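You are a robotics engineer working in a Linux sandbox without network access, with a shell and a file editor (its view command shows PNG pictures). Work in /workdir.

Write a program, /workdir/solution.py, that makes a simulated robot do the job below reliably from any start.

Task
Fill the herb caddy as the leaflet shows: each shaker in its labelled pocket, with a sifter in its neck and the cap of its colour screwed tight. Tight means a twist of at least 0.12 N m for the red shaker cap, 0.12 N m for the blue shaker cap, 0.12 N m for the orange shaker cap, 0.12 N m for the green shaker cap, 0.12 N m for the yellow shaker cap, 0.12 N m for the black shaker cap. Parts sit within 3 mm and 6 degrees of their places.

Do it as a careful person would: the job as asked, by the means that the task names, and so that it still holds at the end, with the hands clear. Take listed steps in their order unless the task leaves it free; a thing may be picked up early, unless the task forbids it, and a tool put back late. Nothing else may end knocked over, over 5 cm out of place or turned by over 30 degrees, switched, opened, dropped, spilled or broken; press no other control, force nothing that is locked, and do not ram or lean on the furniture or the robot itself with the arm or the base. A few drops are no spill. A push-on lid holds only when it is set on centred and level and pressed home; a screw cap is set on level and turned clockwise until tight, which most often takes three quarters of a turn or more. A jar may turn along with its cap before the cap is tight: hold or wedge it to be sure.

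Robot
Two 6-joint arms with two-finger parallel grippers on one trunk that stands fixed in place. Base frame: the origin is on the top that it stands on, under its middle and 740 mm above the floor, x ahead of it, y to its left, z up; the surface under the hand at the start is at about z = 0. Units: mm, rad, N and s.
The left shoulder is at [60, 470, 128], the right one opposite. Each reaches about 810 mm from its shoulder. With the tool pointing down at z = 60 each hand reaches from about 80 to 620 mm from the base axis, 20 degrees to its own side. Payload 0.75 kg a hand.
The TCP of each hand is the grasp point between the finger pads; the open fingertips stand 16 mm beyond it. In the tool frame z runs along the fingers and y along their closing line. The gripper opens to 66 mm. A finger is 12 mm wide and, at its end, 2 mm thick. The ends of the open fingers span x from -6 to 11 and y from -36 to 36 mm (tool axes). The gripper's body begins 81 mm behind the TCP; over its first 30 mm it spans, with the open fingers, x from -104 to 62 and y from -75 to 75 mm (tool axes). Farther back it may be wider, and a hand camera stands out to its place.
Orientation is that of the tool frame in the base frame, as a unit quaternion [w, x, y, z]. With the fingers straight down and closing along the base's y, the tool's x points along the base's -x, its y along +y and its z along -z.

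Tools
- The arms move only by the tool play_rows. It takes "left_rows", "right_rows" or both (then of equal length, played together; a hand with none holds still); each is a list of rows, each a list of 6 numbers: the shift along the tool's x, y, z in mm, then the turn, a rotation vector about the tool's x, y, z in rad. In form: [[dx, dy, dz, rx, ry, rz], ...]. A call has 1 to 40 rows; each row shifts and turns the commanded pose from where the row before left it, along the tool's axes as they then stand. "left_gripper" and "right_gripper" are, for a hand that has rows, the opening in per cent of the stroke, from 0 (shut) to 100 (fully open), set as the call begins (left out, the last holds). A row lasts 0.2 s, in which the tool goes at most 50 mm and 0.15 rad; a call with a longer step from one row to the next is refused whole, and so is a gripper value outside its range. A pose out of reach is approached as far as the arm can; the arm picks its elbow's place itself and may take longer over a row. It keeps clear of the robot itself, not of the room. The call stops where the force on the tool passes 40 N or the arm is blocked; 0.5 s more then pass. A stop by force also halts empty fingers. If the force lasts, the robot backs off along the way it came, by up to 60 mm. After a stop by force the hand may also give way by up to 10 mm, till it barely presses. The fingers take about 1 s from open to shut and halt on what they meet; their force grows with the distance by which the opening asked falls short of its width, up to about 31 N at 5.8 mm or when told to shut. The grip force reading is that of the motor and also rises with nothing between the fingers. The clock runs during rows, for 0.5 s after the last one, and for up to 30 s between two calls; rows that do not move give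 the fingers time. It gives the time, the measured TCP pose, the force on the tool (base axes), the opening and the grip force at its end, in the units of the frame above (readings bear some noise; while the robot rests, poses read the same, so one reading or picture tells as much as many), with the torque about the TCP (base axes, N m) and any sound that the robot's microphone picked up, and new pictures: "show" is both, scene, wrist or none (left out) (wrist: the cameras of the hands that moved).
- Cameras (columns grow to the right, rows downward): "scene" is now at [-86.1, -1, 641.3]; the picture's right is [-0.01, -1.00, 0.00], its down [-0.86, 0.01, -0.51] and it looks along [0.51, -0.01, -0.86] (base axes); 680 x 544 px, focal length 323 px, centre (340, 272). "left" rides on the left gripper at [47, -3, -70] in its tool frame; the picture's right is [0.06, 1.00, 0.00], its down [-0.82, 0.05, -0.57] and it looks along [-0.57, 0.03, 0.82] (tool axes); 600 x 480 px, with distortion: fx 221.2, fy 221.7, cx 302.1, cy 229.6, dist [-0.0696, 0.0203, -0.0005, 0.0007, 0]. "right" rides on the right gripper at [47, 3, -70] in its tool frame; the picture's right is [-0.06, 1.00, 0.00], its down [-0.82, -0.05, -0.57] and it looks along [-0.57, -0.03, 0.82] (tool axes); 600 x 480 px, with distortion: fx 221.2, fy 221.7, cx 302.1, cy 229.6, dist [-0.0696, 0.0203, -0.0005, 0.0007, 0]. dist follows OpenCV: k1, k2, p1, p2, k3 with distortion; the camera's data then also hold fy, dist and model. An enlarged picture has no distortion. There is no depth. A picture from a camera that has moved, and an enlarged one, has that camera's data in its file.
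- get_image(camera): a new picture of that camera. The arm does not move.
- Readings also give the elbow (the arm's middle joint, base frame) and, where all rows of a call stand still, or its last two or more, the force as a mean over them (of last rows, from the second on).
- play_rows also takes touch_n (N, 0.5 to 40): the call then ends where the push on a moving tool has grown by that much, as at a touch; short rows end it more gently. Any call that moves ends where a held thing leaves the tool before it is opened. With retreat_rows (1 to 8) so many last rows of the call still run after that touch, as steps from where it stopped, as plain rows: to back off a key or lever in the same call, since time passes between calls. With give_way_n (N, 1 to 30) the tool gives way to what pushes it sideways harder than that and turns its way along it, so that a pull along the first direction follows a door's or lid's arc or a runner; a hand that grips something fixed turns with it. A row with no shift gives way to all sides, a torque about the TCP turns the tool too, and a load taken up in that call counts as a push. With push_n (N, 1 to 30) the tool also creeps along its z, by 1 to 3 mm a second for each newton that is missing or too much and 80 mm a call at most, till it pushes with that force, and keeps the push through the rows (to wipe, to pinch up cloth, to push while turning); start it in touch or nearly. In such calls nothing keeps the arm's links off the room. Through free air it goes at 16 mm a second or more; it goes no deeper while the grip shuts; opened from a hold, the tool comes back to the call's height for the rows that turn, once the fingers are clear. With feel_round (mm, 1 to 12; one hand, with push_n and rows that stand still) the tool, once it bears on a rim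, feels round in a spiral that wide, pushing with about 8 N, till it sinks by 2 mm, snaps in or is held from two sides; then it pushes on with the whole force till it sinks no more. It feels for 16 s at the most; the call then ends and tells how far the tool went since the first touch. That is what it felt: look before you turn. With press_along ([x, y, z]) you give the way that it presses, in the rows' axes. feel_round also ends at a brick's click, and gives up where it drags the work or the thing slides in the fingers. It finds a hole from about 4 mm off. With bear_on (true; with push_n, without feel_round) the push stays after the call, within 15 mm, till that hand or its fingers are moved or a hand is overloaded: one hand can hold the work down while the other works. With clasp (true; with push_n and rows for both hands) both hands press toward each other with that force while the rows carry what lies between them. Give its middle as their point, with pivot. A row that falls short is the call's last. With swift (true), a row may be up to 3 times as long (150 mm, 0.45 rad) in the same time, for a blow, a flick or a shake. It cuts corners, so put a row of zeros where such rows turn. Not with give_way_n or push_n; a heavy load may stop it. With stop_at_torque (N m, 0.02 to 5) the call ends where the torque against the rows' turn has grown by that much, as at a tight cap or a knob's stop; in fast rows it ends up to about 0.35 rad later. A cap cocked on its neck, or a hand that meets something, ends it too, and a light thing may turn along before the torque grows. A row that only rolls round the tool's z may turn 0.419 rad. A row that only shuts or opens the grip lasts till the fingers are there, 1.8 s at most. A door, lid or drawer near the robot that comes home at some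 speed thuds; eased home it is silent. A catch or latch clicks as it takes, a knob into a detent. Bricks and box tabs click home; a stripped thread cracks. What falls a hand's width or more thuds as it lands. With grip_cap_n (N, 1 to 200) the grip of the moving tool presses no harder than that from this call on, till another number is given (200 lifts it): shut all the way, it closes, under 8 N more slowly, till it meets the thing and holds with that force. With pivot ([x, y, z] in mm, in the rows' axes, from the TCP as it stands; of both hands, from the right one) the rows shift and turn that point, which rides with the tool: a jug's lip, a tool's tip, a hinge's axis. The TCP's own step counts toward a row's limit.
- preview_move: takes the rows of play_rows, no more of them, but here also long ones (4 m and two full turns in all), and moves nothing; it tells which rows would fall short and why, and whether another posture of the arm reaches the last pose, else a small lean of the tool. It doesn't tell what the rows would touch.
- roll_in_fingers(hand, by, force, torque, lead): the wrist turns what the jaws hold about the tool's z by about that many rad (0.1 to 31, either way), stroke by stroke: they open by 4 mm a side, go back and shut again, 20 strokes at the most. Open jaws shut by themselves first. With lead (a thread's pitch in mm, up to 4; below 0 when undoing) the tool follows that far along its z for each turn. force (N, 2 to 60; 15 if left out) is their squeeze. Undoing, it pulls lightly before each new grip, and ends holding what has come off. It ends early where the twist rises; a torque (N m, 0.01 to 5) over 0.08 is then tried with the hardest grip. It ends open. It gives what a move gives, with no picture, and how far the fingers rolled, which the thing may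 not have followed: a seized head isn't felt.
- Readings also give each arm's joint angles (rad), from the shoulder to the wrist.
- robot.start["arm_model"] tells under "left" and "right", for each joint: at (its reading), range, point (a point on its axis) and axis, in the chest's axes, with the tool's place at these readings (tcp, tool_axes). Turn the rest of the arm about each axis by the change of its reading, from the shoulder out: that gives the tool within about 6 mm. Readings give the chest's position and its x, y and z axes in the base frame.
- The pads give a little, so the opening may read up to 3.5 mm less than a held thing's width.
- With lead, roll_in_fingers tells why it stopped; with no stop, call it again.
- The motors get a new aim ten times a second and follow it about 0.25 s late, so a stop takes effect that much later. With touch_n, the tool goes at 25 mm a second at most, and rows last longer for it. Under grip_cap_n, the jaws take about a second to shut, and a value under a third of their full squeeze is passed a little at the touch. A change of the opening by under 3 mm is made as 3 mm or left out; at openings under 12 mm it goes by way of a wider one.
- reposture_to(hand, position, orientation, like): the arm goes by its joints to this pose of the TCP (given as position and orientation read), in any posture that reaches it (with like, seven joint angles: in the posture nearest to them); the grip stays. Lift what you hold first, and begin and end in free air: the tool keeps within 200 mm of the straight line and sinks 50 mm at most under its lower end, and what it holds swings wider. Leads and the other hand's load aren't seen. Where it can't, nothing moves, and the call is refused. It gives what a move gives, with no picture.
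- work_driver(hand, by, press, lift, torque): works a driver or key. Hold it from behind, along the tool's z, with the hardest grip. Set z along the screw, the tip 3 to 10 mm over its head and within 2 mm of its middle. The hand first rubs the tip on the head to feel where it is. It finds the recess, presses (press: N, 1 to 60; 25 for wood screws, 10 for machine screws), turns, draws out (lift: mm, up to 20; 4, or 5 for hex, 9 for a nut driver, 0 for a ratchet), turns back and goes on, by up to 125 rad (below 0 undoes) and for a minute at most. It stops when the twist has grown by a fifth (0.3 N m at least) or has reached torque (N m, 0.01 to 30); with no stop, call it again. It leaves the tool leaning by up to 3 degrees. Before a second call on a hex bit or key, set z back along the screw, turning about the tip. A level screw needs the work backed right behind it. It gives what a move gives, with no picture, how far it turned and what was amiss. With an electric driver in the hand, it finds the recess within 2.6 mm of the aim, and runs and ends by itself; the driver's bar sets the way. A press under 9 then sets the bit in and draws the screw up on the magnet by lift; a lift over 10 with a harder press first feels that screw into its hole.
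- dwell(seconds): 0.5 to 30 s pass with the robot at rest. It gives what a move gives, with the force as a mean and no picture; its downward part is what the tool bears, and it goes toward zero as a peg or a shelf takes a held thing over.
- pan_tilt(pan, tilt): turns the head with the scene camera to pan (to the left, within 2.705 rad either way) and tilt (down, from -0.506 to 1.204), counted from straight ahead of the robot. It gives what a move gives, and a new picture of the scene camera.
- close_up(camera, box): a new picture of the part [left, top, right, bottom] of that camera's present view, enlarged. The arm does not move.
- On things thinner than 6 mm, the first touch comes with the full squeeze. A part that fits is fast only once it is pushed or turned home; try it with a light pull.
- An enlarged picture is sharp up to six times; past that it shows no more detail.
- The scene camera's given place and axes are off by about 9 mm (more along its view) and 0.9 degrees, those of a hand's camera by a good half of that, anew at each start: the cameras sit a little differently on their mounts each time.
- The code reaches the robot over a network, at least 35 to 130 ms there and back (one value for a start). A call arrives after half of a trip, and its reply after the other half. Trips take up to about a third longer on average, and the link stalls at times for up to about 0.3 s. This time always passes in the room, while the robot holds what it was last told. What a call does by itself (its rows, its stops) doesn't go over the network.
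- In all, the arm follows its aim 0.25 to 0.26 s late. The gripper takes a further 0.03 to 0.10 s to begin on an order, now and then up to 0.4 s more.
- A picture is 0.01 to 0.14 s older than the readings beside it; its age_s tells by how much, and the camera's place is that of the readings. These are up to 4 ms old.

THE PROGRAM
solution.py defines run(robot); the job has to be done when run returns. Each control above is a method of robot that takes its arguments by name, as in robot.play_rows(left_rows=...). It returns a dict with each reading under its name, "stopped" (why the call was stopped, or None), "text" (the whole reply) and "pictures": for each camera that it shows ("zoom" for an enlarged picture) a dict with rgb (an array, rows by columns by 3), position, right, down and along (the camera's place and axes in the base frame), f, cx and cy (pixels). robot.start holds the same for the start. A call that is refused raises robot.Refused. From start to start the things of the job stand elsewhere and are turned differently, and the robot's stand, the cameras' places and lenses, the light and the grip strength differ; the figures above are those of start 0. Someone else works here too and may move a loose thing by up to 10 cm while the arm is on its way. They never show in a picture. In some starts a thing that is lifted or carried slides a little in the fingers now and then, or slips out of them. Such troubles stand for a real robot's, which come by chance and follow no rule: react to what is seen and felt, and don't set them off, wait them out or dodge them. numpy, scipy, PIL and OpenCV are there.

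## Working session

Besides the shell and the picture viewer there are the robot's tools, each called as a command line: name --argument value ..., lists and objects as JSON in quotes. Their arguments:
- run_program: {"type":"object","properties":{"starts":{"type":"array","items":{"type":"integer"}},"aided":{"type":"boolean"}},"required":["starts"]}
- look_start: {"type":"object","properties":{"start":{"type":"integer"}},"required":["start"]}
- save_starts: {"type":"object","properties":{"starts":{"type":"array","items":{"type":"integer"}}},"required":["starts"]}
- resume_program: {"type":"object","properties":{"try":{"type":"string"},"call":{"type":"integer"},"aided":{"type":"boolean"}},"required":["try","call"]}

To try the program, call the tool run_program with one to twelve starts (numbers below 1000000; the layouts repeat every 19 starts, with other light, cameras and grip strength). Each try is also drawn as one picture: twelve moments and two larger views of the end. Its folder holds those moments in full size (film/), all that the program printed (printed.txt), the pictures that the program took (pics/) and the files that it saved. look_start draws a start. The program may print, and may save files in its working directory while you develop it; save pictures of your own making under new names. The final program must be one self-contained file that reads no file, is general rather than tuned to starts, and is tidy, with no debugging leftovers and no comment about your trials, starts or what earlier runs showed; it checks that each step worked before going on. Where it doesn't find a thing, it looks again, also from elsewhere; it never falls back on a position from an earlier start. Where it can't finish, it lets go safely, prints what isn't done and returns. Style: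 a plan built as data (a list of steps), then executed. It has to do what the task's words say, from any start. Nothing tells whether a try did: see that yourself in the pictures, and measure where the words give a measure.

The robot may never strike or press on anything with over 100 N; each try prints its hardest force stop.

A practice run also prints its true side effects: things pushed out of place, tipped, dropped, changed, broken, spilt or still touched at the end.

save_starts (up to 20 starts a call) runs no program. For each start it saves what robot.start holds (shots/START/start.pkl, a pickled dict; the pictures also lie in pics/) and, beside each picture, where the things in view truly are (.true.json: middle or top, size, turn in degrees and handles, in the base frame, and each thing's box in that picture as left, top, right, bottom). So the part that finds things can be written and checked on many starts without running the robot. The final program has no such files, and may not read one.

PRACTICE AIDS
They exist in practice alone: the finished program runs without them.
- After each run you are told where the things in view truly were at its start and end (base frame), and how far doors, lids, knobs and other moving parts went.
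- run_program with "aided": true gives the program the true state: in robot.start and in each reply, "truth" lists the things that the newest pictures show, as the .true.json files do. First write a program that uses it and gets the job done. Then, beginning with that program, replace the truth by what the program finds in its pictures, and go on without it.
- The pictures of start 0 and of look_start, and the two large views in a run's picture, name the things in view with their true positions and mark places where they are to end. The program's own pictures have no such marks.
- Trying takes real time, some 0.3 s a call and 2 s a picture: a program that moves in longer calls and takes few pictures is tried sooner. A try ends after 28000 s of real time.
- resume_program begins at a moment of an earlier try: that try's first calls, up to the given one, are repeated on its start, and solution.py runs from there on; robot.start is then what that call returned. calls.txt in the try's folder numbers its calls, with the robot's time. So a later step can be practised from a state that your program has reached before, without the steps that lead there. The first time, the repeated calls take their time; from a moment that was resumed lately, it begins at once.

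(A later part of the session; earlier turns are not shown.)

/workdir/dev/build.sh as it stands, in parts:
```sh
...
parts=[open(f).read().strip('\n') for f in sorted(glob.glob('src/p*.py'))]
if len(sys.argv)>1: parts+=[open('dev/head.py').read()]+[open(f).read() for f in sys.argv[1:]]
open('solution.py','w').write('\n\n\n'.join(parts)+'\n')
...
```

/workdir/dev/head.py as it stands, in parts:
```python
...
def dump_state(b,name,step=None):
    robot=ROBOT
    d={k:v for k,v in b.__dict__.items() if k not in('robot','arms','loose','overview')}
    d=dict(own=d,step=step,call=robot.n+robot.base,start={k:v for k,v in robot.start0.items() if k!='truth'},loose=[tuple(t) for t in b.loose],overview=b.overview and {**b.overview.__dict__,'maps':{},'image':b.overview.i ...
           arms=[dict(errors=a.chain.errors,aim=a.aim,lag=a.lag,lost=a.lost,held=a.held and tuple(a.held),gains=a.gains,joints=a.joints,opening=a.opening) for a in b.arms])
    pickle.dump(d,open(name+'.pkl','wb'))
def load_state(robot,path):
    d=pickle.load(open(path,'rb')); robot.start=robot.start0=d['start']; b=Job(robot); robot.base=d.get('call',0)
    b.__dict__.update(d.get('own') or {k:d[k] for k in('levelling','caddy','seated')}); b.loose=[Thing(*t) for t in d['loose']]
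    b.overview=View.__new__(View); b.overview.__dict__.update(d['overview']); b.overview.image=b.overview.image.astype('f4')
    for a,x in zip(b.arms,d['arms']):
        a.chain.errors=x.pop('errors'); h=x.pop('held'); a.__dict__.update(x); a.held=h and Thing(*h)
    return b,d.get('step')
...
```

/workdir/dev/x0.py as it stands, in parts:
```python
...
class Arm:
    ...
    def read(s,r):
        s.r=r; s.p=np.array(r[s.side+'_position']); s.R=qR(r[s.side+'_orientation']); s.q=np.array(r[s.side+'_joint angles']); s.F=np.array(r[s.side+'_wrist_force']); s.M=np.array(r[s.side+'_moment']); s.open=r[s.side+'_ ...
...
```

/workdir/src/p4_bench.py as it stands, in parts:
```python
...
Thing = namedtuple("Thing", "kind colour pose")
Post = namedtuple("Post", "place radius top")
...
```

run_program --starts '[100,101,102,103,104,105,106,107,108,109,110,111]' --aided true

```text
start 100: the program ran to its end; ended at 1335 s after 839 calls; force stops 0; side effects: none; picture: runs/034_start100/film.png
truly, at the start (base frame, mm): bamboo herb caddy middle [301.0, 33.0, 17.0], turned -64.0 degrees; garlic shaker middle [394.0, 394.0, 41.0], turned -94.0 degrees; white sifter middle [248.0, 391.0, 11.0], turned -89.0 degrees; oregano shaker middle [395.0, 322.0, 41.0], turned -85.0 degrees; white sifter middle [249.0, 319.0, 11.0], turned -89.0 degrees; salt shaker middle [397.0, 250.0, 41.0], turned -81.0 degrees; white sifter middle [251.0, 247.0, 11.0], turned -89.0 degrees; chilli shaker middle [394.0, -178.0, 41.0], turned -95.0 degrees; white sifter middle [248.0, -178.0, 11.0], turned -90.0 degrees; pepper shaker middle [394.0, -250.0, 41.0], turned -86.0 degrees; white sifter middle [180.0, -339.0, 9.0], turned -90.0 degrees; seasoning shaker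 middle [394.0, -322.0, 41.0], turned -82.0 degrees; white sifter middle [254.0, -285.0, 11.0], turned 100.0 degrees; red shaker cap middle [321.0, 393.0, 15.0], turned -89.0 degrees; blue shaker cap middle [322.0, 321.0, 15.0], turned -89.0 degrees; orange shaker cap middle [324.0, 249.0, 15.0], turned -89.0 degrees
truly, at the end (base frame, mm): bamboo herb caddy middle [296.0, 23.0, 17.0], turned -63.0 degrees; garlic shaker middle [233.0, 76.0, 49.0], turned -152.0 degrees; oregano shaker middle [305.0, 114.0, 49.0], turned -64.0 degrees; salt shaker middle [303.0, -59.0, 49.0], turned 28.0 degrees; chilli shaker middle [340.0, 46.0, 49.0], turned -63.0 degrees; pepper shaker middle [268.0, 9.0, 49.0], turned 24.0 degrees; seasoning shaker middle [377.0, -21.0, 49.0], turned -154.0 degrees; red shaker cap middle [340.0, 46.0, 86.0], turned -91.0 degrees; blue shaker cap middle [303.0, -59.0, 86.0], turned 153.0 degrees; orange shaker cap middle [377.0, -21.0, 86.0], turned -40.0 degrees; green shaker cap middle [305.0, 114.0, 86.0], turned -26.0 degrees; yellow shaker cap middle [233.0, 76.0, 86.0], turned -73.0 degrees; black shaker cap middle [268.0, 9.0, 86.0], turned -88.0 degrees; first steel tray middle [321.0, 321.0, 6.0], turned -89.0 degrees; letter r block middle [294.0, 555.0, 13.0], turned -176.0 degrees; second steel tray middle [320.0, -250.0, 6.0], turned -90.0 degrees

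start 101: the program ran to its end; ended at 1665 s after 1029 calls; force stops 0; side effects: none; picture: runs/034_start101/film.png
truly, at the start (base frame, mm): bamboo herb caddy middle [352.0, -29.0, 17.0], turned 178.0 degrees; garlic shaker middle [431.0, 326.0, 41.0], turned -92.0 degrees; white sifter middle [285.0, 317.0, 11.0], turned -87.0 degrees; oregano shaker middle [435.0, 254.0, 41.0], turned -83.0 degrees; white sifter middle [289.0, 245.0, 11.0], turned -87.0 degrees; salt shaker middle [439.0, 182.0, 41.0], turned -79.0 degrees; white sifter middle [294.0, 173.0, 11.0], turned -87.0 degrees; chilli shaker middle [449.0, -226.0, 41.0], turned -93.0 degrees; white sifter middle [303.0, -231.0, 11.0], turned -88.0 degrees; pepper shaker middle [452.0, -298.0, 41.0], turned -84.0 degrees; white sifter middle [306.0, -303.0, 11.0], turned -88.0 degrees; seasoning shaker middle [454.0, -370.0, 41.0], turned -80.0 degrees; white sifter middle [288.0, -362.0, 11.0], turned 40.0 degrees; red shaker cap middle [358.0, 321.0, 15.0], turned -87.0 degrees; blue shaker cap middle [362.0, 250.0, 15.0], turned -87.0 degrees; orange shaker cap middle [366.0, 178.0, 15.0], turned -87.0 degrees
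truly, at the end (base frame, mm): bamboo herb caddy middle [328.0, 13.0, 17.0], turned 177.0 degrees; garlic shaker middle [406.0, 40.0, 49.0], turned -4.0 degrees; oregano shaker middle [401.0, -42.0, 49.0], turned 175.0 degrees; salt shaker middle [254.0, 49.0, 49.0], turned 84.0 degrees; chilli shaker middle [325.0, -37.0, 49.0], turned 177.0 degrees; pepper shaker middle [329.0, 45.0, 49.0], turned -93.0 degrees; seasoning shaker middle [250.0, -33.0, 49.0], turned -3.0 degrees; red shaker cap middle [325.0, -37.0, 86.0], turned -153.0 degrees; blue shaker cap middle [254.0, 49.0, 86.0], turned -147.0 degrees; orange shaker cap middle [250.0, -33.0, 86.0], turned -125.0 degrees; green shaker cap middle [401.0, -42.0, 86.0], turned 108.0 degrees; yellow shaker cap middle [406.0, 40.0, 86.0], turned 111.0 degrees; black shaker cap middle [329.0, 45.0, 86.0], turned 74.0 degrees; letter r block middle [344.0, 505.0, 13.0], turned -176.0 degrees; second steel tray middle [378.0, -301.0, 6.0], turned -88.0 degrees; letter p block middle [282.0, 533.0, 13.0], turned -98.0 degrees

start 102: the program ran to its end; ended at 1544 s after 829 calls; force stops 0; side effects: none; picture: runs/034_start102/film.png
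truly, at the start (base frame, mm): bamboo herb caddy middle [303.0, 30.0, 17.0], turned 170.0 degrees; garlic shaker middle [387.0, 385.0, 41.0], turned -90.0 degrees; white sifter middle [242.0, 373.0, 11.0], turned -85.0 degrees; oregano shaker middle [393.0, 313.0, 41.0], turned -81.0 degrees; white sifter middle [248.0, 301.0, 11.0], turned -85.0 degrees; salt shaker middle [399.0, 241.0, 41.0], turned -77.0 degrees; white sifter middle [254.0, 229.0, 11.0], turned -85.0 degrees; chilli shaker middle [394.0, -178.0, 41.0], turned -95.0 degrees; white sifter middle [248.0, -178.0, 11.0], turned -90.0 degrees; pepper shaker middle [394.0, -250.0, 41.0], turned -86.0 degrees; white sifter middle [175.0, -257.0, 7.0], turned 8.0 degrees; seasoning shaker middle [394.0, -322.0, 41.0], turned -82.0 degrees; white sifter middle [221.0, -324.0, 11.0], turned -134.0 degrees; red shaker cap middle [314.0, 379.0, 15.0], turned -85.0 degrees; blue shaker cap middle [320.0, 307.0, 15.0], turned -85.0 degrees; orange shaker cap middle [326.0, 235.0, 15.0], turned -85.0 degrees
truly, at the end (base frame, mm): bamboo herb caddy middle [303.0, 30.0, 17.0], turned 170.0 degrees; garlic shaker middle [384.0, 48.0, 49.0], turned -100.0 degrees; oregano shaker middle [370.0, -32.0, 49.0], turned 168.0 degrees; salt shaker middle [234.0, 74.0, 49.0], turned 79.0 degrees; chilli shaker middle [293.0, -19.0, 49.0], turned 170.0 degrees; pepper shaker middle [319.0, 59.0, 53.0], turned -10.0 degrees; seasoning shaker middle [219.0, -6.0, 49.0], turned -12.0 degrees; white sifter middle [384.0, 48.0, 87.0], turned 24.0 degrees; red shaker cap middle [293.0, -19.0, 86.0], turned -121.0 degrees; blue shaker cap middle [234.0, 74.0, 86.0], turned -141.0 degrees; orange shaker cap middle [219.0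, -6.0, 86.0], turned -128.0 degrees; green shaker cap middle [370.0, -32.0, 86.0], turned -93.0 degrees; yellow shaker cap middle [321.0, -250.0, 15.0], turned -90.0 degrees; black shaker cap middle [343.0, 55.0, 81.0], turned -73.0 degrees; first steel tray middle [319.0, 307.0, 6.0], turned -85.0 degrees; letter r block middle [294.0, 555.0, 13.0], turned -176.0 degrees

start 103: the program ran to its end; ended at 1181 s after 723 calls; force stops 0; side effects: none; picture: runs/034_start103/film.png
truly, at the start (base frame, mm): bamboo herb caddy middle [294.0, 54.0, 17.0], turned 86.0 degrees; garlic shaker middle [388.0, 394.0, 41.0], turned -94.0 degrees; white sifter middle [242.0, 392.0, 11.0], turned -89.0 degrees; oregano shaker middle [390.0, 322.0, 41.0], turned -85.0 degrees; white sifter middle [244.0, 320.0, 11.0], turned -89.0 degrees; salt shaker middle [391.0, 250.0, 41.0], turned -81.0 degrees; white sifter middle [245.0, 248.0, 11.0], turned -89.0 degrees; chilli shaker middle [394.0, -178.0, 41.0], turned -95.0 degrees; white sifter middle [248.0, -178.0, 11.0], turned -90.0 degrees; pepper shaker middle [394.0, -250.0, 41.0], turned -86.0 degrees; white sifter middle [163.0, -232.0, 7.0], turned -20.0 degrees; seasoning shaker middle [394.0, -322.0, 41.0], turned -82.0 degrees; white sifter middle [93.0, -306.0, 7.0], turned -126.0 degrees; red shaker cap middle [315.0, 393.0, 15.0], turned -89.0 degrees; blue shaker cap middle [317.0, 321.0, 15.0], turned -89.0 degrees; orange shaker cap middle [318.0, 249.0, 15.0], turned -89.0 degrees
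truly, at the end (base frame, mm): bamboo herb caddy middle [294.0, 54.0, 17.0], turned 86.0 degrees; garlic shaker middle [321.0, -25.0, 49.0], turned 175.0 degrees; oregano shaker middle [239.0, -19.0, 49.0], turned -94.0 degrees; salt shaker middle [330.0, 128.0, 49.0], turned -6.0 degrees; chilli shaker middle [244.0, 57.0, 49.0], turned -94.0 degrees; pepper shaker middle [326.0, 51.0, 49.0], turned -95.0 degrees; seasoning shaker middle [248.0, 133.0, 49.0], turned 85.0 degrees; white sifter middle [322.0, -25.0, 87.0], turned 103.0 degrees; red shaker cap middle [244.0, 57.0, 86.0], turned -140.0 degrees; blue shaker cap middle [330.0, 128.0, 86.0], turned -121.0 degrees; orange shaker cap middle [248.0, 133.0, 86.0], turned -127.0 degrees; green shaker cap middle [239.0, -19.0, 86.0], turned -91.0 degrees; yellow shaker cap middle [321.0, -25.0, 86.0], turned -79.0 degrees; black shaker cap middle [326.0, 51.0, 86.0], turned -12.0 degrees; first steel tray middle [316.0, 322.0, 6.0], turned -89.0 degrees; letter r block middle [294.0, 555.0, 13.0], turned -176.0 degrees

start 104: the program ran to its end; ended at 1034 s after 604 calls; force stops 0; side effects: none; picture: runs/034_start104/film.png
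truly, at the start (base frame, mm): bamboo herb caddy middle [323.0, -7.0, 17.0], turned 180.0 degrees; garlic shaker middle [405.0, 384.0, 41.0], turned -95.0 degrees; white sifter middle [259.0, 385.0, 11.0], turned -90.0 degrees; oregano shaker middle [405.0, 312.0, 41.0], turned -86.0 degrees; white sifter middle [259.0, 313.0, 11.0], turned -90.0 degrees; salt shaker middle [405.0, 240.0, 41.0], turned -82.0 degrees; white sifter middle [259.0, 241.0, 11.0], turned -90.0 degrees; chilli shaker middle [394.0, -178.0, 41.0], turned -95.0 degrees; white sifter middle [248.0, -178.0, 11.0], turned -90.0 degrees; pepper shaker middle [394.0, -250.0, 41.0], turned -86.0 degrees; white sifter middle [255.0, -313.0, 11.0], turned -167.0 degrees; seasoning shaker middle [394.0, -322.0, 41.0], turned -82.0 degrees; white sifter middle [97.0, -298.0, 7.0], turned 28.0 degrees; red shaker cap middle [332.0, 385.0, 15.0], turned -90.0 degrees; blue shaker cap middle [332.0, 313.0, 15.0], turned -90.0 degrees; orange shaker cap middle [332.0, 241.0, 15.0], turned -90.0 degrees
truly, at the end (base frame, mm): bamboo herb caddy middle [325.0, 3.0, 17.0], turned 179.0 degrees; garlic shaker middle [401.0, 33.0, 49.0], turned -91.0 degrees; white sifter middle [259.0, 385.0, 11.0], turned -90.0 degrees; oregano shaker middle [400.0, -49.0, 49.0], turned -91.0 degrees; white sifter middle [259.0, 313.0, 11.0], turned -90.0 degrees; salt shaker middle [250.0, 35.0, 49.0], turned 89.0 degrees; white sifter middle [134.0, 120.0, 7.0], turned -87.0 degrees; chilli shaker middle [324.0, -47.0, 49.0], turned 179.0 degrees; white sifter middle [249.0, -47.0, 87.0], turned 18.0 degrees; pepper shaker middle [325.0, 34.0, 49.0], turned 89.0 degrees; white sifter middle [255.0, -313.0, 11.0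], turned -167.0 degrees; seasoning shaker middle [248.0, -47.0, 49.0], turned -1.0 degrees; white sifter middle [97.0, -298.0, 7.0], turned 28.0 degrees; red shaker cap middle [332.0, 385.0, 15.0], turned -90.0 degrees; blue shaker cap middle [332.0, 313.0, 15.0], turned -90.0 degrees; orange shaker cap middle [332.0, 241.0, 15.0], turned -90.0 degrees

start 105: the program crashed; ended at 265 s after 155 calls; force stops 0; side effects: none; picture: runs/034_start105/film.png
truly, at the start (base frame, mm): bamboo herb caddy middle [298.0, 36.0, 17.0], turned -7.0 degrees; garlic shaker middle [395.0, 361.0, 41.0], turned -96.0 degrees; white sifter middle [249.0, 363.0, 11.0], turned -91.0 degrees; oregano shaker middle [393.0, 289.0, 41.0], turned -87.0 degrees; white sifter middle [247.0, 291.0, 11.0], turned -91.0 degrees; salt shaker middle [392.0, 217.0, 41.0], turned -83.0 degrees; white sifter middle [246.0, 219.0, 11.0], turned -91.0 degrees; chilli shaker middle [400.0, -167.0, 41.0], turned -94.0 degrees; white sifter middle [254.0, -170.0, 11.0], turned -89.0 degrees; pepper shaker middle [402.0, -239.0, 41.0], turned -85.0 degrees; white sifter middle [118.0, -243.0, 7.0], turned 15.0 degrees; seasoning shaker middle [403.0, -311.0, 41.0], turned -81.0 degrees; white sifter middle [170.0, -346.0, 7.0], turned 83.0 degrees; red shaker cap middle [322.0, 362.0, 15.0], turned -91.0 degrees; blue shaker cap middle [320.0, 290.0, 15.0], turned -91.0 degrees; orange shaker cap middle [319.0, 218.0, 15.0], turned -91.0 degrees
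truly, at the end (base frame, mm): bamboo herb caddy middle [278.0, 16.0, 17.0], turned -7.0 degrees; garlic shaker middle [395.0, 361.0, 41.0], turned -96.0 degrees; white sifter middle [249.0, 363.0, 11.0], turned -91.0 degrees; oregano shaker middle [393.0, 289.0, 41.0], turned -87.0 degrees; white sifter middle [247.0, 291.0, 11.0], turned -91.0 degrees; salt shaker middle [392.0, 217.0, 41.0], turned -83.0 degrees; white sifter middle [246.0, 219.0, 11.0], turned -91.0 degrees; chilli shaker middle [284.0, 66.0, 49.0], turned -97.0 degrees; white sifter middle [254.0, -170.0, 11.0], turned -89.0 degrees; pepper shaker middle [402.0, -239.0, 41.0], turned -85.0 degrees; white sifter middle [118.0, -243.0, 7.0], turned 15.0 degrees; seasoning shaker middle [360.0, 57.0, 49.0], turned -7.0 degrees; white sifter middle [170.0, -346.0, 7.0], turned 83.0 degrees; red shaker cap middle [322.0, 362.0, 15.0], turned -91.0 degrees; blue shaker cap middle [320.0, 290.0, 15.0], turned -91.0 degrees; orange shaker cap middle [319.0, 218.0, 15.0], turned -91.0 degrees
Traceback (most recent call last):
  File "solution.py", line 2002, in run
    robot=begin(robot); go(Job(robot))
                        ~~^^^^^^^^^^^^
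  File "solution.py", line 1993, in go
    if i: dump_state(job,'state_%02d'%i,i)
          ~~~~~~~~~~^^^^^^^^^^^^^^^^^^^^^^
  File "solution.py", line 1937, in dump_state
    pickle.dump(d,open(name+'.pkl','wb'))
    ~~~~~~~~~~~^^^^^^^^^^^^^^^^^^^^^^^^^^
_pickle.PicklingError: Can't pickle <class '<run_path>.Thing'>: import of module '<run_path>' failed

start 106: the program crashed; ended at 401 s after 273 calls; force stops 0; side effects: none; picture: runs/034_start106/film.png
truly, at the start (base frame, mm): bamboo herb caddy middle [348.0, 35.0, 17.0], turned -78.0 degrees; garlic shaker middle [398.0, 382.0, 41.0], turned -98.0 degrees; white sifter middle [253.0, 390.0, 11.0], turned -93.0 degrees; oregano shaker middle [394.0, 310.0, 41.0], turned -89.0 degrees; white sifter middle [249.0, 318.0, 11.0], turned -93.0 degrees; salt shaker middle [391.0, 238.0, 41.0], turned -85.0 degrees; white sifter middle [245.0, 246.0, 11.0], turned -93.0 degrees; chilli shaker middle [394.0, -178.0, 41.0], turned -95.0 degrees; white sifter middle [248.0, -178.0, 11.0], turned -90.0 degrees; pepper shaker middle [394.0, -250.0, 41.0], turned -86.0 degrees; white sifter middle [109.0, -254.0, 7.0], turned 106.0 degrees; seasoning shaker middle [394.0, -322.0, 41.0], turned -82.0 degrees; white sifter middle [213.0, -328.0, 11.0], turned -175.0 degrees; red shaker cap middle [325.0, 386.0, 15.0], turned -93.0 degrees; blue shaker cap middle [322.0, 314.0, 15.0], turned -93.0 degrees; orange shaker cap middle [318.0, 242.0, 15.0], turned -93.0 degrees
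truly, at the end (base frame, mm): bamboo herb caddy middle [336.0, 25.0, 17.0], turned -77.0 degrees; garlic shaker middle [287.0, 91.0, 49.0], turned -167.0 degrees; white sifter middle [253.0, 390.0, 11.0], turned -93.0 degrees; oregano shaker middle [368.0, 111.0, 49.0], turned 103.0 degrees; white sifter middle [249.0, 318.0, 11.0], turned -93.0 degrees; salt shaker middle [323.0, -56.0, 49.0], turned -77.0 degrees; white sifter middle [245.0, 246.0, 11.0], turned -93.0 degrees; chilli shaker middle [384.0, 36.0, 49.0], turned -76.0 degrees; white sifter middle [248.0, -178.0, 11.0], turned -90.0 degrees; pepper shaker middle [306.0, 17.0, 49.0], turned 13.0 degrees; white sifter middle [109.0, -254.0, 7.0], turned 106.0 degrees; seasoning shaker middle [402.0, -37.0, 49.0], turned -167.0 degrees; white sifter middle [213.0, -328.0, 11.0], turned -175.0 degrees; red shaker cap middle [325.0, 386.0, 15.0], turned -93.0 degrees; blue shaker cap middle [322.0, 314.0, 15.0], turned -93.0 degrees; orange shaker cap middle [318.0, 242.0, 15.0], turned -93.0 degrees
Traceback (most recent call last):
  File "solution.py", line 2002, in run
    robot=begin(robot); go(Job(robot))
                        ~~^^^^^^^^^^^^
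  File "solution.py", line 1993, in go
    if i: dump_state(job,'state_%02d'%i,i)
          ~~~~~~~~~~^^^^^^^^^^^^^^^^^^^^^^
  File "solution.py", line 1937, in dump_state
    pickle.dump(d,open(name+'.pkl','wb'))
    ~~~~~~~~~~~^^^^^^^^^^^^^^^^^^^^^^^^^^
_pickle.PicklingError: Can't pickle <class '<run_path>.Thing'>: import of module '<run_path>' failed

start 107: the program ran to its end; ended at 1297 s after 797 calls; force stops 0; side effects: none; picture: runs/034_start107/film.png
truly, at the start (base frame, mm): bamboo herb caddy middle [335.0, -14.0, 17.0], turned 28.0 degrees; garlic shaker middle [444.0, 342.0, 41.0], turned -95.0 degrees; white sifter middle [298.0, 342.0, 11.0], turned -90.0 degrees; oregano shaker middle [444.0, 270.0, 41.0], turned -86.0 degrees; white sifter middle [298.0, 270.0, 11.0], turned -90.0 degrees; salt shaker middle [444.0, 198.0, 41.0], turned -82.0 degrees; white sifter middle [298.0, 198.0, 11.0], turned -90.0 degrees; chilli shaker middle [449.0, -229.0, 41.0], turned -96.0 degrees; white sifter middle [303.0, -226.0, 11.0], turned -91.0 degrees; pepper shaker middle [447.0, -301.0, 41.0], turned -87.0 degrees; white sifter middle [273.0, -276.0, 11.0], turned 179.0 degrees; seasoning shaker middle [446.0, -373.0, 41.0], turned -83.0 degrees; white sifter middle [164.0, -288.0, 7.0], turned 176.0 degrees; red shaker cap middle [371.0, 342.0, 15.0], turned -90.0 degrees; blue shaker cap middle [371.0, 270.0, 15.0], turned -90.0 degrees; orange shaker cap middle [371.0, 198.0, 15.0], turned -90.0 degrees
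truly, at the end (base frame, mm): bamboo herb caddy middle [314.0, -45.0, 17.0], turned 27.0 degrees; garlic shaker middle [261.0, -108.0, 49.0], turned 25.0 degrees; white sifter middle [261.0, -108.0, 87.0], turned -28.0 degrees; oregano shaker middle [223.0, -35.0, 49.0], turned -154.0 degrees; white sifter middle [328.0, -73.0, 87.0], turned 91.0 degrees; salt shaker middle [396.0, -38.0, 49.0], turned -155.0 degrees; chilli shaker middle [291.0, -1.0, 49.0], turned -153.0 degrees; pepper shaker middle [328.0, -73.0, 49.0], turned 116.0 degrees; white sifter middle [224.0, -35.0, 87.0], turned -33.0 degrees; seasoning shaker middle [358.0, 34.0, 49.0], turned 25.0 degrees; white sifter middle [395.0, -38.0, 87.0], turned 90.0 degrees; red shaker cap middle [291.0, -1.0, 86.0], turned -105.0 degrees; blue shaker cap middle [396.0, -38.0, 86.0], turned 53.0 degrees; orange shaker cap middle [358.0, 34.0, 86.0], turned -164.0 degrees; green shaker cap middle [223.0, -35.0, 86.0], turned -87.0 degrees; yellow shaker cap middle [261.0, -108.0, 86.0], turned -106.0 degrees

start 108: the program ran to its end; ended at 244 s after 108 calls; force stops 0; side effects: none; picture: runs/034_start108/film.png
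truly, at the start (base frame, mm): bamboo herb caddy middle [355.0, 21.0, 17.0], turned -95.0 degrees; garlic shaker middle [394.0, 396.0, 41.0], turned -97.0 degrees; white sifter middle [249.0, 401.0, 11.0], turned -92.0 degrees; oregano shaker middle [392.0, 324.0, 41.0], turned -88.0 degrees; white sifter middle [246.0, 329.0, 11.0], turned -92.0 degrees; salt shaker middle [389.0, 252.0, 41.0], turned -84.0 degrees; white sifter middle [243.0, 257.0, 11.0], turned -92.0 degrees; chilli shaker middle [394.0, -178.0, 41.0], turned -95.0 degrees; white sifter middle [248.0, -178.0, 11.0], turned -90.0 degrees; pepper shaker middle [394.0, -250.0, 41.0], turned -86.0 degrees; white sifter middle [219.0, -333.0, 11.0], turned 59.0 degrees; seasoning shaker middle [394.0, -322.0, 41.0], turned -82.0 degrees; white sifter middle [139.0, -258.0, 7.0], turned -145.0 degrees; red shaker cap middle [321.0, 398.0, 15.0], turned -92.0 degrees; blue shaker cap middle [319.0, 326.0, 15.0], turned -92.0 degrees; orange shaker cap middle [316.0, 254.0, 15.0], turned -92.0 degrees
truly, at the end (base frame, mm): bamboo herb caddy middle [355.0, 21.0, 17.0], turned -95.0 degrees; garlic shaker middle [394.0, 396.0, 41.0], turned -97.0 degrees; white sifter middle [249.0, 401.0, 11.0], turned -92.0 degrees; oregano shaker middle [392.0, 324.0, 41.0], turned -88.0 degrees; white sifter middle [246.0, 329.0, 11.0], turned -92.0 degrees; salt shaker middle [389.0, 252.0, 41.0], turned -84.0 degrees; white sifter middle [243.0, 257.0, 11.0], turned -92.0 degrees; chilli shaker middle [394.0, -178.0, 41.0], turned -95.0 degrees; white sifter middle [248.0, -178.0, 11.0], turned -90.0 degrees; pepper shaker middle [394.0, -250.0, 41.0], turned -86.0 degrees; white sifter middle [219.0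, -333.0, 11.0], turned 59.0 degrees; seasoning shaker middle [394.0, -322.0, 41.0], turned -82.0 degrees; white sifter middle [139.0, -258.0, 7.0], turned -145.0 degrees; red shaker cap middle [321.0, 398.0, 15.0], turned -92.0 degrees; blue shaker cap middle [319.0, 326.0, 15.0], turned -92.0 degrees; orange shaker cap middle [316.0, 254.0, 15.0], turned -92.0 degrees

start 109: the program ran to its end; ended at 1114 s after 683 calls; force stops 1, the hardest at 44 N; side effects: none; picture: runs/034_start109/film.png
truly, at the start (base frame, mm): bamboo herb caddy middle [292.0, 27.0, 17.0], turned -66.0 degrees; garlic shaker middle [394.0, 392.0, 41.0], turned -95.0 degrees; white sifter middle [248.0, 392.0, 11.0], turned -90.0 degrees; oregano shaker middle [394.0, 320.0, 41.0], turned -86.0 degrees; white sifter middle [248.0, 320.0, 11.0], turned -90.0 degrees; salt shaker middle [394.0, 248.0, 41.0], turned -82.0 degrees; white sifter middle [248.0, 248.0, 11.0], turned -90.0 degrees; chilli shaker middle [394.0, -178.0, 41.0], turned -95.0 degrees; white sifter middle [248.0, -178.0, 11.0], turned -90.0 degrees; pepper shaker middle [394.0, -250.0, 41.0], turned -86.0 degrees; white sifter middle [170.0, -339.0, 7.0], turned 5.0 degrees; seasoning shaker middle [394.0, -322.0, 41.0], turned -82.0 degrees; white sifter middle [256.0, -342.0, 11.0], turned 165.0 degrees; red shaker cap middle [321.0, 392.0, 15.0], turned -90.0 degrees; blue shaker cap middle [321.0, 320.0, 15.0], turned -90.0 degrees; orange shaker cap middle [321.0, 248.0, 15.0], turned -90.0 degrees
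truly, at the end (base frame, mm): bamboo herb caddy middle [292.0, 27.0, 17.0], turned -66.0 degrees; garlic shaker middle [232.0, 82.0, 49.0], turned -156.0 degrees; white sifter middle [108.0, 152.0, 7.0], turned 13.0 degrees; oregano shaker middle [307.0, 117.0, 49.0], turned -65.0 degrees; white sifter middle [308.0, 117.0, 87.0], turned 15.0 degrees; salt shaker middle [295.0, -55.0, 49.0], turned 24.0 degrees; white sifter middle [339.0, 47.0, 87.0], turned -45.0 degrees; chilli shaker middle [339.0, 47.0, 49.0], turned -66.0 degrees; white sifter middle [370.0, -21.0, 87.0], turned 179.0 degrees; pepper shaker middle [264.0, 14.0, 49.0], turned 24.0 degrees; white sifter middle [264.0, 15.0, 87.0], turned 168.0 degrees; seasoning shaker middle [370.0, -21.0, 49.0], turned -156.0 degrees; white sifter middle [295.0, -55.0, 87.0], turned -17.0 degrees; red shaker cap middle [321.0, 392.0, 15.0], turned -90.0 degrees; blue shaker cap middle [321.0, 320.0, 15.0], turned -90.0 degrees; orange shaker cap middle [321.0, 248.0, 15.0], turned -90.0 degrees

start 110: the program ran to its end; ended at 1320 s after 788 calls; force stops 0; side effects: none; picture: runs/034_start110/film.png
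truly, at the start (base frame, mm): bamboo herb caddy middle [375.0, 2.0, 17.0], turned -90.0 degrees; garlic shaker middle [429.0, 354.0, 41.0], turned -91.0 degrees; white sifter middle [283.0, 344.0, 11.0], turned -86.0 degrees; oregano shaker middle [433.0, 282.0, 41.0], turned -82.0 degrees; white sifter middle [288.0, 272.0, 11.0], turned -86.0 degrees; salt shaker middle [438.0, 210.0, 41.0], turned -78.0 degrees; white sifter middle [292.0, 201.0, 11.0], turned -86.0 degrees; chilli shaker middle [455.0, -230.0, 41.0], turned -94.0 degrees; white sifter middle [309.0, -232.0, 11.0], turned -89.0 degrees; pepper shaker middle [455.0, -302.0, 41.0], turned -85.0 degrees; white sifter middle [157.0, -315.0, 7.0], turned 150.0 degrees; seasoning shaker middle [456.0, -374.0, 41.0], turned -81.0 degrees; white sifter middle [285.0, -403.0, 11.0], turned -117.0 degrees; red shaker cap middle [356.0, 349.0, 15.0], turned -86.0 degrees; blue shaker cap middle [360.0, 277.0, 15.0], turned -86.0 degrees; orange shaker cap middle [365.0, 205.0, 15.0], turned -86.0 degrees
truly, at the end (base frame, mm): bamboo herb caddy middle [351.0, -27.0, 17.0], turned -91.0 degrees; garlic shaker middle [321.0, 50.0, 49.0], turned 85.0 degrees; oregano shaker middle [403.0, 48.0, 49.0], turned 88.0 degrees; salt shaker middle [318.0, -102.0, 49.0], turned 87.0 degrees; chilli shaker middle [401.0, -28.0, 49.0], turned -93.0 degrees; pepper shaker middle [319.0, -26.0, 49.0], turned -93.0 degrees; seasoning shaker middle [399.0, -104.0, 49.0], turned 88.0 degrees; red shaker cap middle [401.0, -28.0, 86.0], turned -169.0 degrees; blue shaker cap middle [318.0, -102.0, 86.0], turned -156.0 degrees; orange shaker cap middle [399.0, -104.0, 86.0], turned -165.0 degrees; green shaker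 cap middle [403.0, 48.0, 86.0], turned 139.0 degrees; yellow shaker cap middle [321.0, 50.0, 86.0], turned -40.0 degrees; black shaker cap middle [319.0, -26.0, 86.0], turned -96.0 degrees; letter r block middle [344.0, 505.0, 13.0], turned -176.0 degrees; letter p block middle [282.0, 533.0, 13.0], turned -98.0 degrees; second steel tray middle [381.0, -303.0, 6.0], turned -89.0 degrees

start 111: the program crashed; ended at 371 s after 236 calls; force stops 0; side effects: none; picture: runs/034_start111/film.png
truly, at the start (base frame, mm): bamboo herb caddy middle [385.0, 29.0, 17.0], turned -101.0 degrees; garlic shaker middle [452.0, 396.0, 41.0], turned -98.0 degrees; white sifter middle [306.0, 403.0, 11.0], turned -93.0 degrees; oregano shaker middle [448.0, 324.0, 41.0], turned -89.0 degrees; white sifter middle [302.0, 331.0, 11.0], turned -93.0 degrees; salt shaker middle [445.0, 252.0, 41.0], turned -85.0 degrees; white sifter middle [299.0, 259.0, 11.0], turned -93.0 degrees; chilli shaker middle [453.0, -169.0, 41.0], turned -95.0 degrees; white sifter middle [307.0, -169.0, 11.0], turned -90.0 degrees; pepper shaker middle [453.0, -241.0, 41.0], turned -86.0 degrees; white sifter middle [199.0, -240.0, 7.0], turned -3.0 degrees; seasoning shaker middle [453.0, -313.0, 41.0], turned -82.0 degrees; white sifter middle [93.0, -243.0, 7.0], turned 10.0 degrees; red shaker cap middle [379.0, 400.0, 15.0], turned -93.0 degrees; blue shaker cap middle [375.0, 328.0, 15.0], turned -93.0 degrees; orange shaker cap middle [372.0, 256.0, 15.0], turned -93.0 degrees
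truly, at the end (base frame, mm): bamboo herb caddy middle [358.0, 56.0, 17.0], turned -100.0 degrees; white sifter middle [306.0, 403.0, 11.0], turned -93.0 degrees; oregano shaker middle [420.0, 122.0, 49.0], turned 80.0 degrees; white sifter middle [302.0, 331.0, 11.0], turned -93.0 degrees; salt shaker middle [314.0, -13.0, 49.0], turned 169.0 degrees; white sifter middle [299.0, 259.0, 11.0], turned -93.0 degrees; chilli shaker middle [408.0, 47.0, 49.0], turned -99.0 degrees; white sifter middle [307.0, -169.0, 11.0], turned -90.0 degrees; pepper shaker middle [453.0, -241.0, 41.0], turned -86.0 degrees; white sifter middle [199.0, -240.0, 7.0], turned -3.0 degrees; seasoning shaker middle [395.0, -26.0, 49.0], turned 80.0 degrees; white sifter middle [93.0, -243.0, 7.0], turned 10.0 degrees; blue shaker cap middle [375.0, 328.0, 15.0], turned -93.0 degrees; orange shaker cap middle [372.0, 256.0, 15.0], turned -93.0 degrees; green shaker cap middle [380.0, -169.0, 15.0], turned -90.0 degrees; yellow shaker cap middle [380.0, -241.0, 15.0], turned -90.0 degrees
Traceback (most recent call last):
  File "solution.py", line 2002, in run
    robot=begin(robot); go(Job(robot))
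                        ~~^^^^^^^^^^^^
  File "solution.py", line 1993, in go
    if i: dump_state(job,'state_%02d'%i,i)
          ~~~~~~~~~~^^^^^^^^^^^^^^^^^^^^^^
  File "solution.py", line 1937, in dump_state
    pickle.dump(d,open(name+'.pkl','wb'))
    ~~~~~~~~~~~^^^^^^^^^^^^^^^^^^^^^^^^^^
_pickle.PicklingError: Can't pickle <class '<run_path>.Thing'>: import of module '<run_path>' failed
```

```bash
cd /workdir && python3 - <<'P'
def sub(f,a,b,n=1):
    s=open(f).read(); assert s.count(a)>=1,(f,a); open(f,'w').write(s.replace(a,b,n))
sub('dev/head.py',"if k not in('robot','arms','loose','overview')}","if k not in('robot','arms','loose','overview')}; d['mistaken']=[tuple(t) for t in d['mistaken']]; d['bumps']=[tuple(t) for t in d['bumps']]")
sub('dev/head.py',"b.loose=[Thing(*t) for t in d['loose']]","b.loose=[Thing(*t) for t in d['loose']]; b.mistaken=[Thing(*t) for t in b.mistaken]; b.bumps=[Post(*t) for t in b.bumps]")
P
cat > dev/sum.sh <<'P'
#!/bin/bash
# short account of each try of a run
for d in /workdir/runs/$1_*; do echo "== ${d##*/}"; grep -v '^    \|^STEP\|^  caddy' $d/out.txt | cut -c1-170 | uniq -c | sed 's/^ *1 //' ; grep '!!' $d/out.txt | cut -c1-${2:-130} | head -12; done
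P
chmod +x dev/sum.sh; dev/sum.sh 034
```

```text
== 034_start100
screw the orange cap tight: the cap does not sit well in the fingers
screw the black cap tight: the cap does not sit in its place
DONE call 839 t 1334.9 real 1958
    !! 86 stopped in row 3 (right hand): it sank and bears again, or is held from two sides; the commanded pose is now the measure
    !! 138 stopped in row 3 (left hand): it sank and bears again, or is held from two sides; the commanded pose is now the measure
    !! 487 stopped in row 3 (right hand): it sank and bears again, or is held from two sides; the commanded pose is now the measur
== 034_start101
screw the red cap tight: something is in the way to the cap
      2 screw the green cap tight: the cap does not sit well in the fingers
screw the black cap tight: the cap does not sit in its place
DONE call 1029 t 1665.4 real 2429
    !! 91 stopped in row 3 (right hand): it sank and bears again, or is held from two sides; the commanded pose is now the measure
    !! 288 stopped in row 3 (right hand): it sank and bears again, or is held from two sides; the commanded pose is now the measur
    !! 673 stopped in row 3 (right hand): it sank and bears again, or is held from two sides; the commanded pose is now the measur
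    !! 797 stopped in row 3 (right hand): it sank and bears again, or is held from two sides; the commanded pose is now the measur
== 034_start102
      4 screw the black cap tight: the cap is not where it was
screw the black cap tight: no cap is to be found
screw the black cap tight: the cap is not where it was
screw the black cap tight: something is in the way to the cap
FAILED screw the black cap tight
== 034_start103
put a sifter in the yellow shaker: the sifter is not where it was
DONE call 723 t 1181.0 real 1789
== 034_start104
      2 put a sifter in the orange shaker: the sifter is not where it was
      3 put a sifter in the orange shaker: the sifter does not go in
      2 put a sifter in the orange shaker: the sifter is not where it was
FAILED put a sifter in the orange shaker
    !! 79 stopped in row 3 (right hand): it sank and bears again, or is held from two sides; the commanded pose is now the measure
== 034_start105
stand the red shaker in its pocket: the shaker is not where it was
== 034_start106
stand the yellow shaker in its pocket: the shaker is not where it was
    !! 85 stopped in row 3 (right hand): it sank and bears again, or is held from two sides; the commanded pose is now the measure
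    !! 141 stopped in row 3 (left hand): it sank and bears again, or is held from two sides; the commanded pose is now the measure
== 034_start107
screw the yellow cap tight: the cap does not sit well in the fingers
DONE call 797 t 1297.3 real 1972
    !! 608 stopped in row 3 (right hand): it sank and bears again, or is held from two sides; the commanded pose is now the measur
== 034_start108
      7 calibrate the left arm: the left hand does not see the caddy where it was
FAILED calibrate the left arm
== 034_start109
      4 put a sifter in the black shaker: the sifter is not where it was
      3 put a sifter in the black shaker: the sifter does not go in
FAILED put a sifter in the black shaker
    !! 679 stopped in row 3 (left hand): the force on the tool passed its limit at 44 N (the readings are from after the stop); th
== 034_start110
screw the black cap tight: the cap does not sit in its place
DONE call 788 t 1319.9 real 1892
== 034_start111
      2 stand the blue shaker in its pocket: the shaker is not where it was
    !! 114 stopped in row 3 (left hand): it sank and bears again, or is held from two sides; the commanded pose is now the measure
    !! 229 stopped in row 3 (left hand): it sank and bears again, or is held from two sides; the commanded pose is now the measure
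```

```bash
cd /workdir && awk '/STEP 20/,0' runs/034_start102/out.txt | cut -c1-190 | head -70; echo; grep -n "" runs/034_start108/out.txt | cut -c1-160 | head -30
```

```text
STEP 20 screw the black cap tight call 613 t 991.9 real 1411
      see cap black w20 [ 2.1  2.8  3.1  1.8 -1.6  6.1] s0.91 n83 #616
    examine ('[ 336.1 -315.9   16.8]', 'slant 2') #615-616
      see cap black w8 [ 0.3 -0.7 -0.1 -0.6 -0.  -2.7] s0.93 n94 #618
    pick ('right', 'cap', 'black', '[ 334.2 -318.3    2.5] y0.2 t0.6', 42.2) #613-621
      see cap black w8 [-0.3  1.3  0.5  1.4 -0.5 -0.5] s0.65 n50 #623
    check_held [-1.   0.6 20.6] y48.1 t1.4 p1 #622-623
    touch_down ('[140.8 -82.8  11.4]', 'slant 0', 'pitch 1', '[ 0.7  2.1 -0.3  0.4 -0.2  0.1]') #623-625
    set_down [140.8 -82.7   0. ] y27.0 t0.0 #621-628
      see cap black w20 [-1.2 -1.1 -0.  -6.5 -1.4  5.1] s0.96 n70 #631
    examine ('[139.3 -82.5  11.1]', 'slant 7') #630-631
      see cap black w8 [-0.2  2.6 -0.   4.7  0.9  0.3] s0.89 n91 #633
    pick ('left', 'cap', 'black', '[140.8 -82.7   0. ] y27.0 t0.0', 42.2) #628-636
    check_caddy [-0.2 -0.  -0.3  0. ] #637-638
      see shaker black w2 [-0.2  0.1  0.1  0.  -0.  -0.1] s0.73 n59 #639
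      see cap black w8 [ 0.3  0.9 -1.6  0.1 -0.3 -0.4] s0.77 n60 #640
    check_held [-0.6  0.2 23.3] y-104.6 t0.2 p-0 #639-640
      see cap black w8 [-0.2  1.  -0.4  2.2  0.8 -2.3] s0.71 n54 #647
    check_held [-1.6  0.2 23.7] y-102.3 t2.3 p2 #646-647
    lower (np.True_, '[-0.   0.3  0.8 -0.1  2.5]', 'r476') #641-647
    twist ('loose', '2.85') #647-652
      see cap black w10 [ 1.8 -1.   0.1 -1.2  0.5 11.5] s0.69 n68 #654
    confirm [-1.6  0.8 68.1] y46.0 t1.3 #652-654
      see cap black w8 [-0.5 -1.6  0.7 -2.3  0.3  5.4] s0.60 n59 #657
    twist ('TIGHT', '0.96') #659-676
      see cap black w10 NONE #678
    seek_caddy [312.1  32.5  -0. ] y170.3 t0.0 #678-680
screw the black cap tight: the cap is not where it was
    survey ([], []) #686-691
      see cap black w10 NONE #694
    seek_caddy [312.3  32.6  -0.1] y170.3 t0.1 #694-696
screw the black cap tight: the cap is not where it was
    survey ([], [('cap', 'black', '[ 136.6 -396.6   28.5]', 82)]) #702-707
      see cap black w20 NONE #709
screw the black cap tight: the cap is not where it was
    survey ([('cap', 'black')], []) #715-720
    survey ([], [('cap', 'black', '[135.5 408.3  24.9]', 81)]) #720-724
      see cap black w20 NONE #726
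screw the black cap tight: the cap is not where it was
    survey ([('cap', 'black')], []) #732-737
    survey ([('cap', 'black')], []) #737-741
    search [('cap', 'black')] #741-789
screw the black cap tight: no cap is to be found
    survey ([('cap', 'black')], []) #795-800
    survey ([], [('cap', 'black', '[ 119.8 -378.7   33.9]', 82)]) #800-804
      see cap black w20 NONE #806
screw the black cap tight: the cap is not where it was
    survey ([('cap', 'black')], []) #812-817
    survey ([('cap', 'black')], []) #817-821
    search [] #821-823
      see cap black w20 [ 0.3 -0.5  1.5 11.2 -2.2  0. ] s0.85 n39 #825
    examine ('[329.8  98.9  35.1]', 'slant 73') #824-825
      see cap black w8 [ 0.2  0.9 -3.8  6.9 -0.5  0.3] s0.97 n34 #827
screw the black cap tight: something is in the way to the cap
FAILED screw the black cap tight

1:STEP 0 find the caddy and its parts call 0 t 0 real 0
2:  caddy [350.8  18.4   0. ] y-95.4 t0.0 loose 18
3:STEP 1 calibrate the right arm call 8 t 8.3 real 88
4:STEP 2 calibrate the left arm call 24 t 64.3 real 126
5:      see caddy None w50 NONE #27
6:calibrate the left arm: the left hand does not see the caddy where it was
7:    survey ([], []) #33-38
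8:      see caddy None w50 NONE #40
9:calibrate the left arm: the left hand does not see the caddy where it was
10:    survey ([], []) #46-51
11:      see caddy None w50 NONE #53
12:calibrate the left arm: the left hand does not see the caddy where it was
13:    survey ([], []) #59-64
14:      see caddy None w50 NONE #66
15:calibrate the left arm: the left hand does not see the caddy where it was
16:    survey ([], []) #72-77
17:      see caddy None w50 NONE #81
18:calibrate the left arm: the left hand does not see the caddy where it was
19:    survey ([], []) #87-92
20:      see caddy None w50 NONE #94
21:calibrate the left arm: the left hand does not see the caddy where it was
22:    survey ([], [('cap', 'black', '[ 312.7 -322.7   18.1]', 3)]) #100-105
23:      see caddy None w50 NONE #107
24:calibrate the left arm: the left hand does not see the caddy where it was
25:FAILED calibrate the left arm
```

```bash
cd /workdir && awk '/STEP 10/,0' runs/034_start104/out.txt | cut -c1-170 | head -90
```

```text
STEP 10 put a sifter in the orange shaker call 226 t 367.9 real 417
      see sifter None w20 [-1.8  0.4  3.3 -3.5  1.3 -1. ] s0.95 n93 #229
    examine ('[ 240.9 -179.5   11.4]', 'slant 4') #228-229
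      see sifter None w8 [ 0.3  0.7 -0.9  1.9 -0.6  0.3] s1.00 n100 #231
    pick ('right', 'sifter', None, '[ 242.6 -180.3    1. ] y31.1 t0.0', 34.1) #226-237
    check_caddy [ 0.3 -0.5  0.6 -0. ] #238-239
      see shaker orange w2 [ 1.1  0.6  0.3 -0.   0.   0.3] s0.79 n75 #240
      see sifter None w8 [ 0.1 -0.4  0.9  1.1  0.1 -1.1] s0.99 n93 #241
    check_held [ 2.5  0.5 23.7] y60.5 t1.1 p0 #240-241
    lower (False, '[-0.7  0.1  4.   0.6  0.7]', 'r465') #241-246
    check_caddy [ 0.3 -0.3 -0.2 -0. ] #249-250
      see shaker orange w2 [-0.3  0.4  0.2 -0.1  0.  -0.4] s0.78 n73 #251
      see sifter None w8 [-0.7 -0.4 -1.8  0.  -2.5  0.1] s0.99 n92 #252
    check_held [ 1.7  0.6 25.5] y60.5 t2.2 p-2 #251-252
    FEEL 257 ['the right tool went since the first touch: [0.1, 0.1, -1.1]']
      see sifter None w8 [-3.9 -0.8 -4.2  0.7 -1.7  0.3] s0.67 n64 #260
    check_held [-2.2  0.3 29.8] y60.1 t4.0 p-4 #259-260
    lower (np.True_, '[-2.3  2.7 -2.5 -1.3 -2.8]', 'r465') #252-260
      see sifter orange w10 NONE #265
    seek_caddy [317.2  -1.    0. ] y179.1 t0.0 #265-267
put a sifter in the orange shaker: the sifter is not where it was
    survey ([], []) #273-278
      see sifter orange w10 NONE #281
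    seek_caddy [317.1  -0.6   0.2] y179.1 t0.1 #281-283
put a sifter in the orange shaker: the sifter is not where it was
    survey ([], [('sifter', None, '[419.6 413.   12.9]', 26)]) #289-294
      see sifter None w20 [-2.9  0.7  0.8 -0.1  0.3 -0.1] s1.00 n97 #296
    examine ('[248.1 240.7  10.2]', 'slant 0') #295-296
      see sifter None w8 [-0.5 -0.5  0.   0.7 -0.1  0.2] s1.00 n100 #298
    pick ('left', 'sifter', None, '[250.9 239.9   2.4] y30.1 t0.1', 34.1) #294-302
    check_caddy [ 0.2 -0.9  0.1 -0. ] #303-304
      see shaker orange w2 [ 0.1 -0.2 -0.  -0.2 -0.1  0.1] s0.94 n76 #305
      see sifter None w8 [ 2.   1.7  0.1  0.1 -0.4  7.6] s0.97 n90 #306
    check_held [ 5.5  0.2 22.6] y-83.0 t0.2 p0 #305-306
    lower (False, '[ 0.9 -2.1 15.4 -0.6 -0.5]', 'r547') #306-316
    check_caddy [ 0.  -0.3  0.2 -0. ] #319-320
      see shaker orange w2 [-0.1 -0.3 -0.2 -0.1 -0.1  0.3] s0.80 n52 #321
      see sifter None w8 [ 0.1  0.   0.1  0.8 -0.9  0.8] s0.99 n92 #322
    check_held [ 5.6  0.3 22.6] y-83.8 t1.1 p-1 #321-322
    FEEL 333 ['the left tool went since the first touch: [-0.7, 2.3, 0.2]']
    lower (False, '[-1.8  0.2 11.3  0.5  0.5]', 'r548') #322-334
    check_caddy [-0.1  0.5 -0.  -0. ] #337-338
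      see shaker orange w2 [ 0.1 -0.6 -0.1 -0.  -0.1 -0.4] s0.84 n57 #339
      see sifter None w8 [-0.9 -2.3 -0.8 -0.9  0.3  1.1] s0.99 n93 #340
    check_held [ 3.4  1.3 23.3] y-84.9 t0.7 p-0 #339-340
    FEEL 351 ['the left tool went since the first touch: [-0.1, 2.1, 0.6]']
    lower (False, '[-1.1  1.7 11.1  1.6  1.8]', 'r548') #340-352
    check_caddy [-0.1 -0.   0.2 -0.1] #355-356
      see shaker orange w2 [-0.1  0.3 -0.2 -0.2  0.   0.4] s0.85 n56 #357
      see sifter None w8 [-0.2 -0.4  0.2 -1.9  0.7  0.6] s1.00 n94 #358
    check_held [ 3.   1.4 23.2] y-85.4 t2.2 p2 #357-358
    FEEL 369 ['the left tool went since the first touch: [-0.1, 0.5, 0.4]']
    lower (False, '[ 1.9  1.5 10.2  0.8  1.9]', 'r547') #358-370
put a sifter in the orange shaker: the sifter does not go in
    survey ([], [('sifter', None, '[ 414.3 -148.8   22.1]', 140)]) #377-382
      see sifter None w8 [-1.1  1.5  2.   0.4  1.  -0.1] s1.00 n93 #384
    check_held [ 4.8  0.6 21.3] y-85.4 t1.1 p1 #383-384
    touch_down ('[124.  113.6   7. ]', 'slant 0', 'pitch 1', '[-1.  -1.4  0.2  0.   0.1  0.2]') #384-386
    set_down [124.  113.6   0. ] y10.5 t0.0 #382-389
      see sifter None w20 [-0.1  1.4  0.7 -0.8 -0.1  0.8] s1.00 n96 #392
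    examine ('[123.8 115.1   7.7]', 'slant 1') #391-392
      see sifter None w8 [ 0.  -0.6 -1.   0.5 -0.4  0.4] s1.00 n100 #394
    pick ('left', 'sifter', None, '[124.  113.6   0. ] y10.5 t0.0', 33.9) #390-399
    check_caddy [ 0.3 -0.1 -0.4  0.1] #400-401
      see shaker orange w2 [-0.3  0.  -0.3 -0.2 -0.  -0.5] s0.87 n61 #402
      see sifter None w8 [ 0.1 -0.3  0.2  0.1  0.  -0.6] s0.99 n91 #403
    check_held [ 2.8  0.3 23.3] y-89.9 t0.3 p-0 #402-403
    lower (False, '[ 0.2 -1.5 14.2 -0.4 -0.6]', 'r548') #403-413
    check_caddy [ 0.  -0.1  0.1 -0. ] #416-417
      see shaker orange w2 [ 0.4 -0.2 -0.2 -0.2 -0.1 -0.3] s0.88 n70 #418
      see sifter None w8 [-0.  -0.1  0.2  0.3 -0.  -0.4] s1.00 n94 #419
    check_held [ 2.7  0.3 23. ] y-89.6 t0.6 p-1 #418-419
    FEEL 430 ['the left tool went since the first touch: [-0.8, 2.1, -0.4]']
    lower (False, '[-1.2  0.4 12.5  1.8 -0. ]', 'r548') #419-431
    check_caddy [-0.1  0.1  0.2  0. ] #434-435
      see shaker orange w2 [-0.2 -0.  -0.1 -0.3 -0.   0.3] s0.90 n71 #436
      see sifter None w8 [-0.2 -0.4  1.  -1.6  1.  -1.1] s0.99 n92 #437
    check_held [ 2.3  0.5 22. ] y-88.4 t1.3 p1 #436-437
    FEEL 448 ['the left tool went since the first touch: [-0.4, 1.9, 0.4]']
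    lower (False, '[-0.1  2.3 12.7  0.6  2.6]', 'r548') #437-449
    check_caddy [-0.3 -0.  -0.  -0. ] #452-453
      see shaker orange w2 [ 0.   0.5 -0.2 -0.2 -0.1  0.1] s0.66 n40 #454
      see sifter None w8 [ 0.1 -0.2  0.6 -0.8 -0.2 -0.7] s0.99 n91 #455
    check_held [ 2.2  0.7 21.4] y-87.8 t1.9 p2 #454-455
    FEEL 466 ['the left tool went since the first touch: [-1.3, 3.8, 0.4]']
    lower (False, '[-2.5  2.8 12.7  1.6  0.6]', 'r547') #455-467
put a sifter in the orange shaker: the sifter does not go in
    survey ([], [('sifter', None, '[ 415.7 -148.3   20.3]', 140)]) #474-479
      see sifter None w8 [ 0.8 -1.1  0.8 -0.3 -0.6  0.4] s1.00 n92 #481
    check_held [ 1.   1.2 20.5] y-88.2 t2.6 p2 #480-481
```

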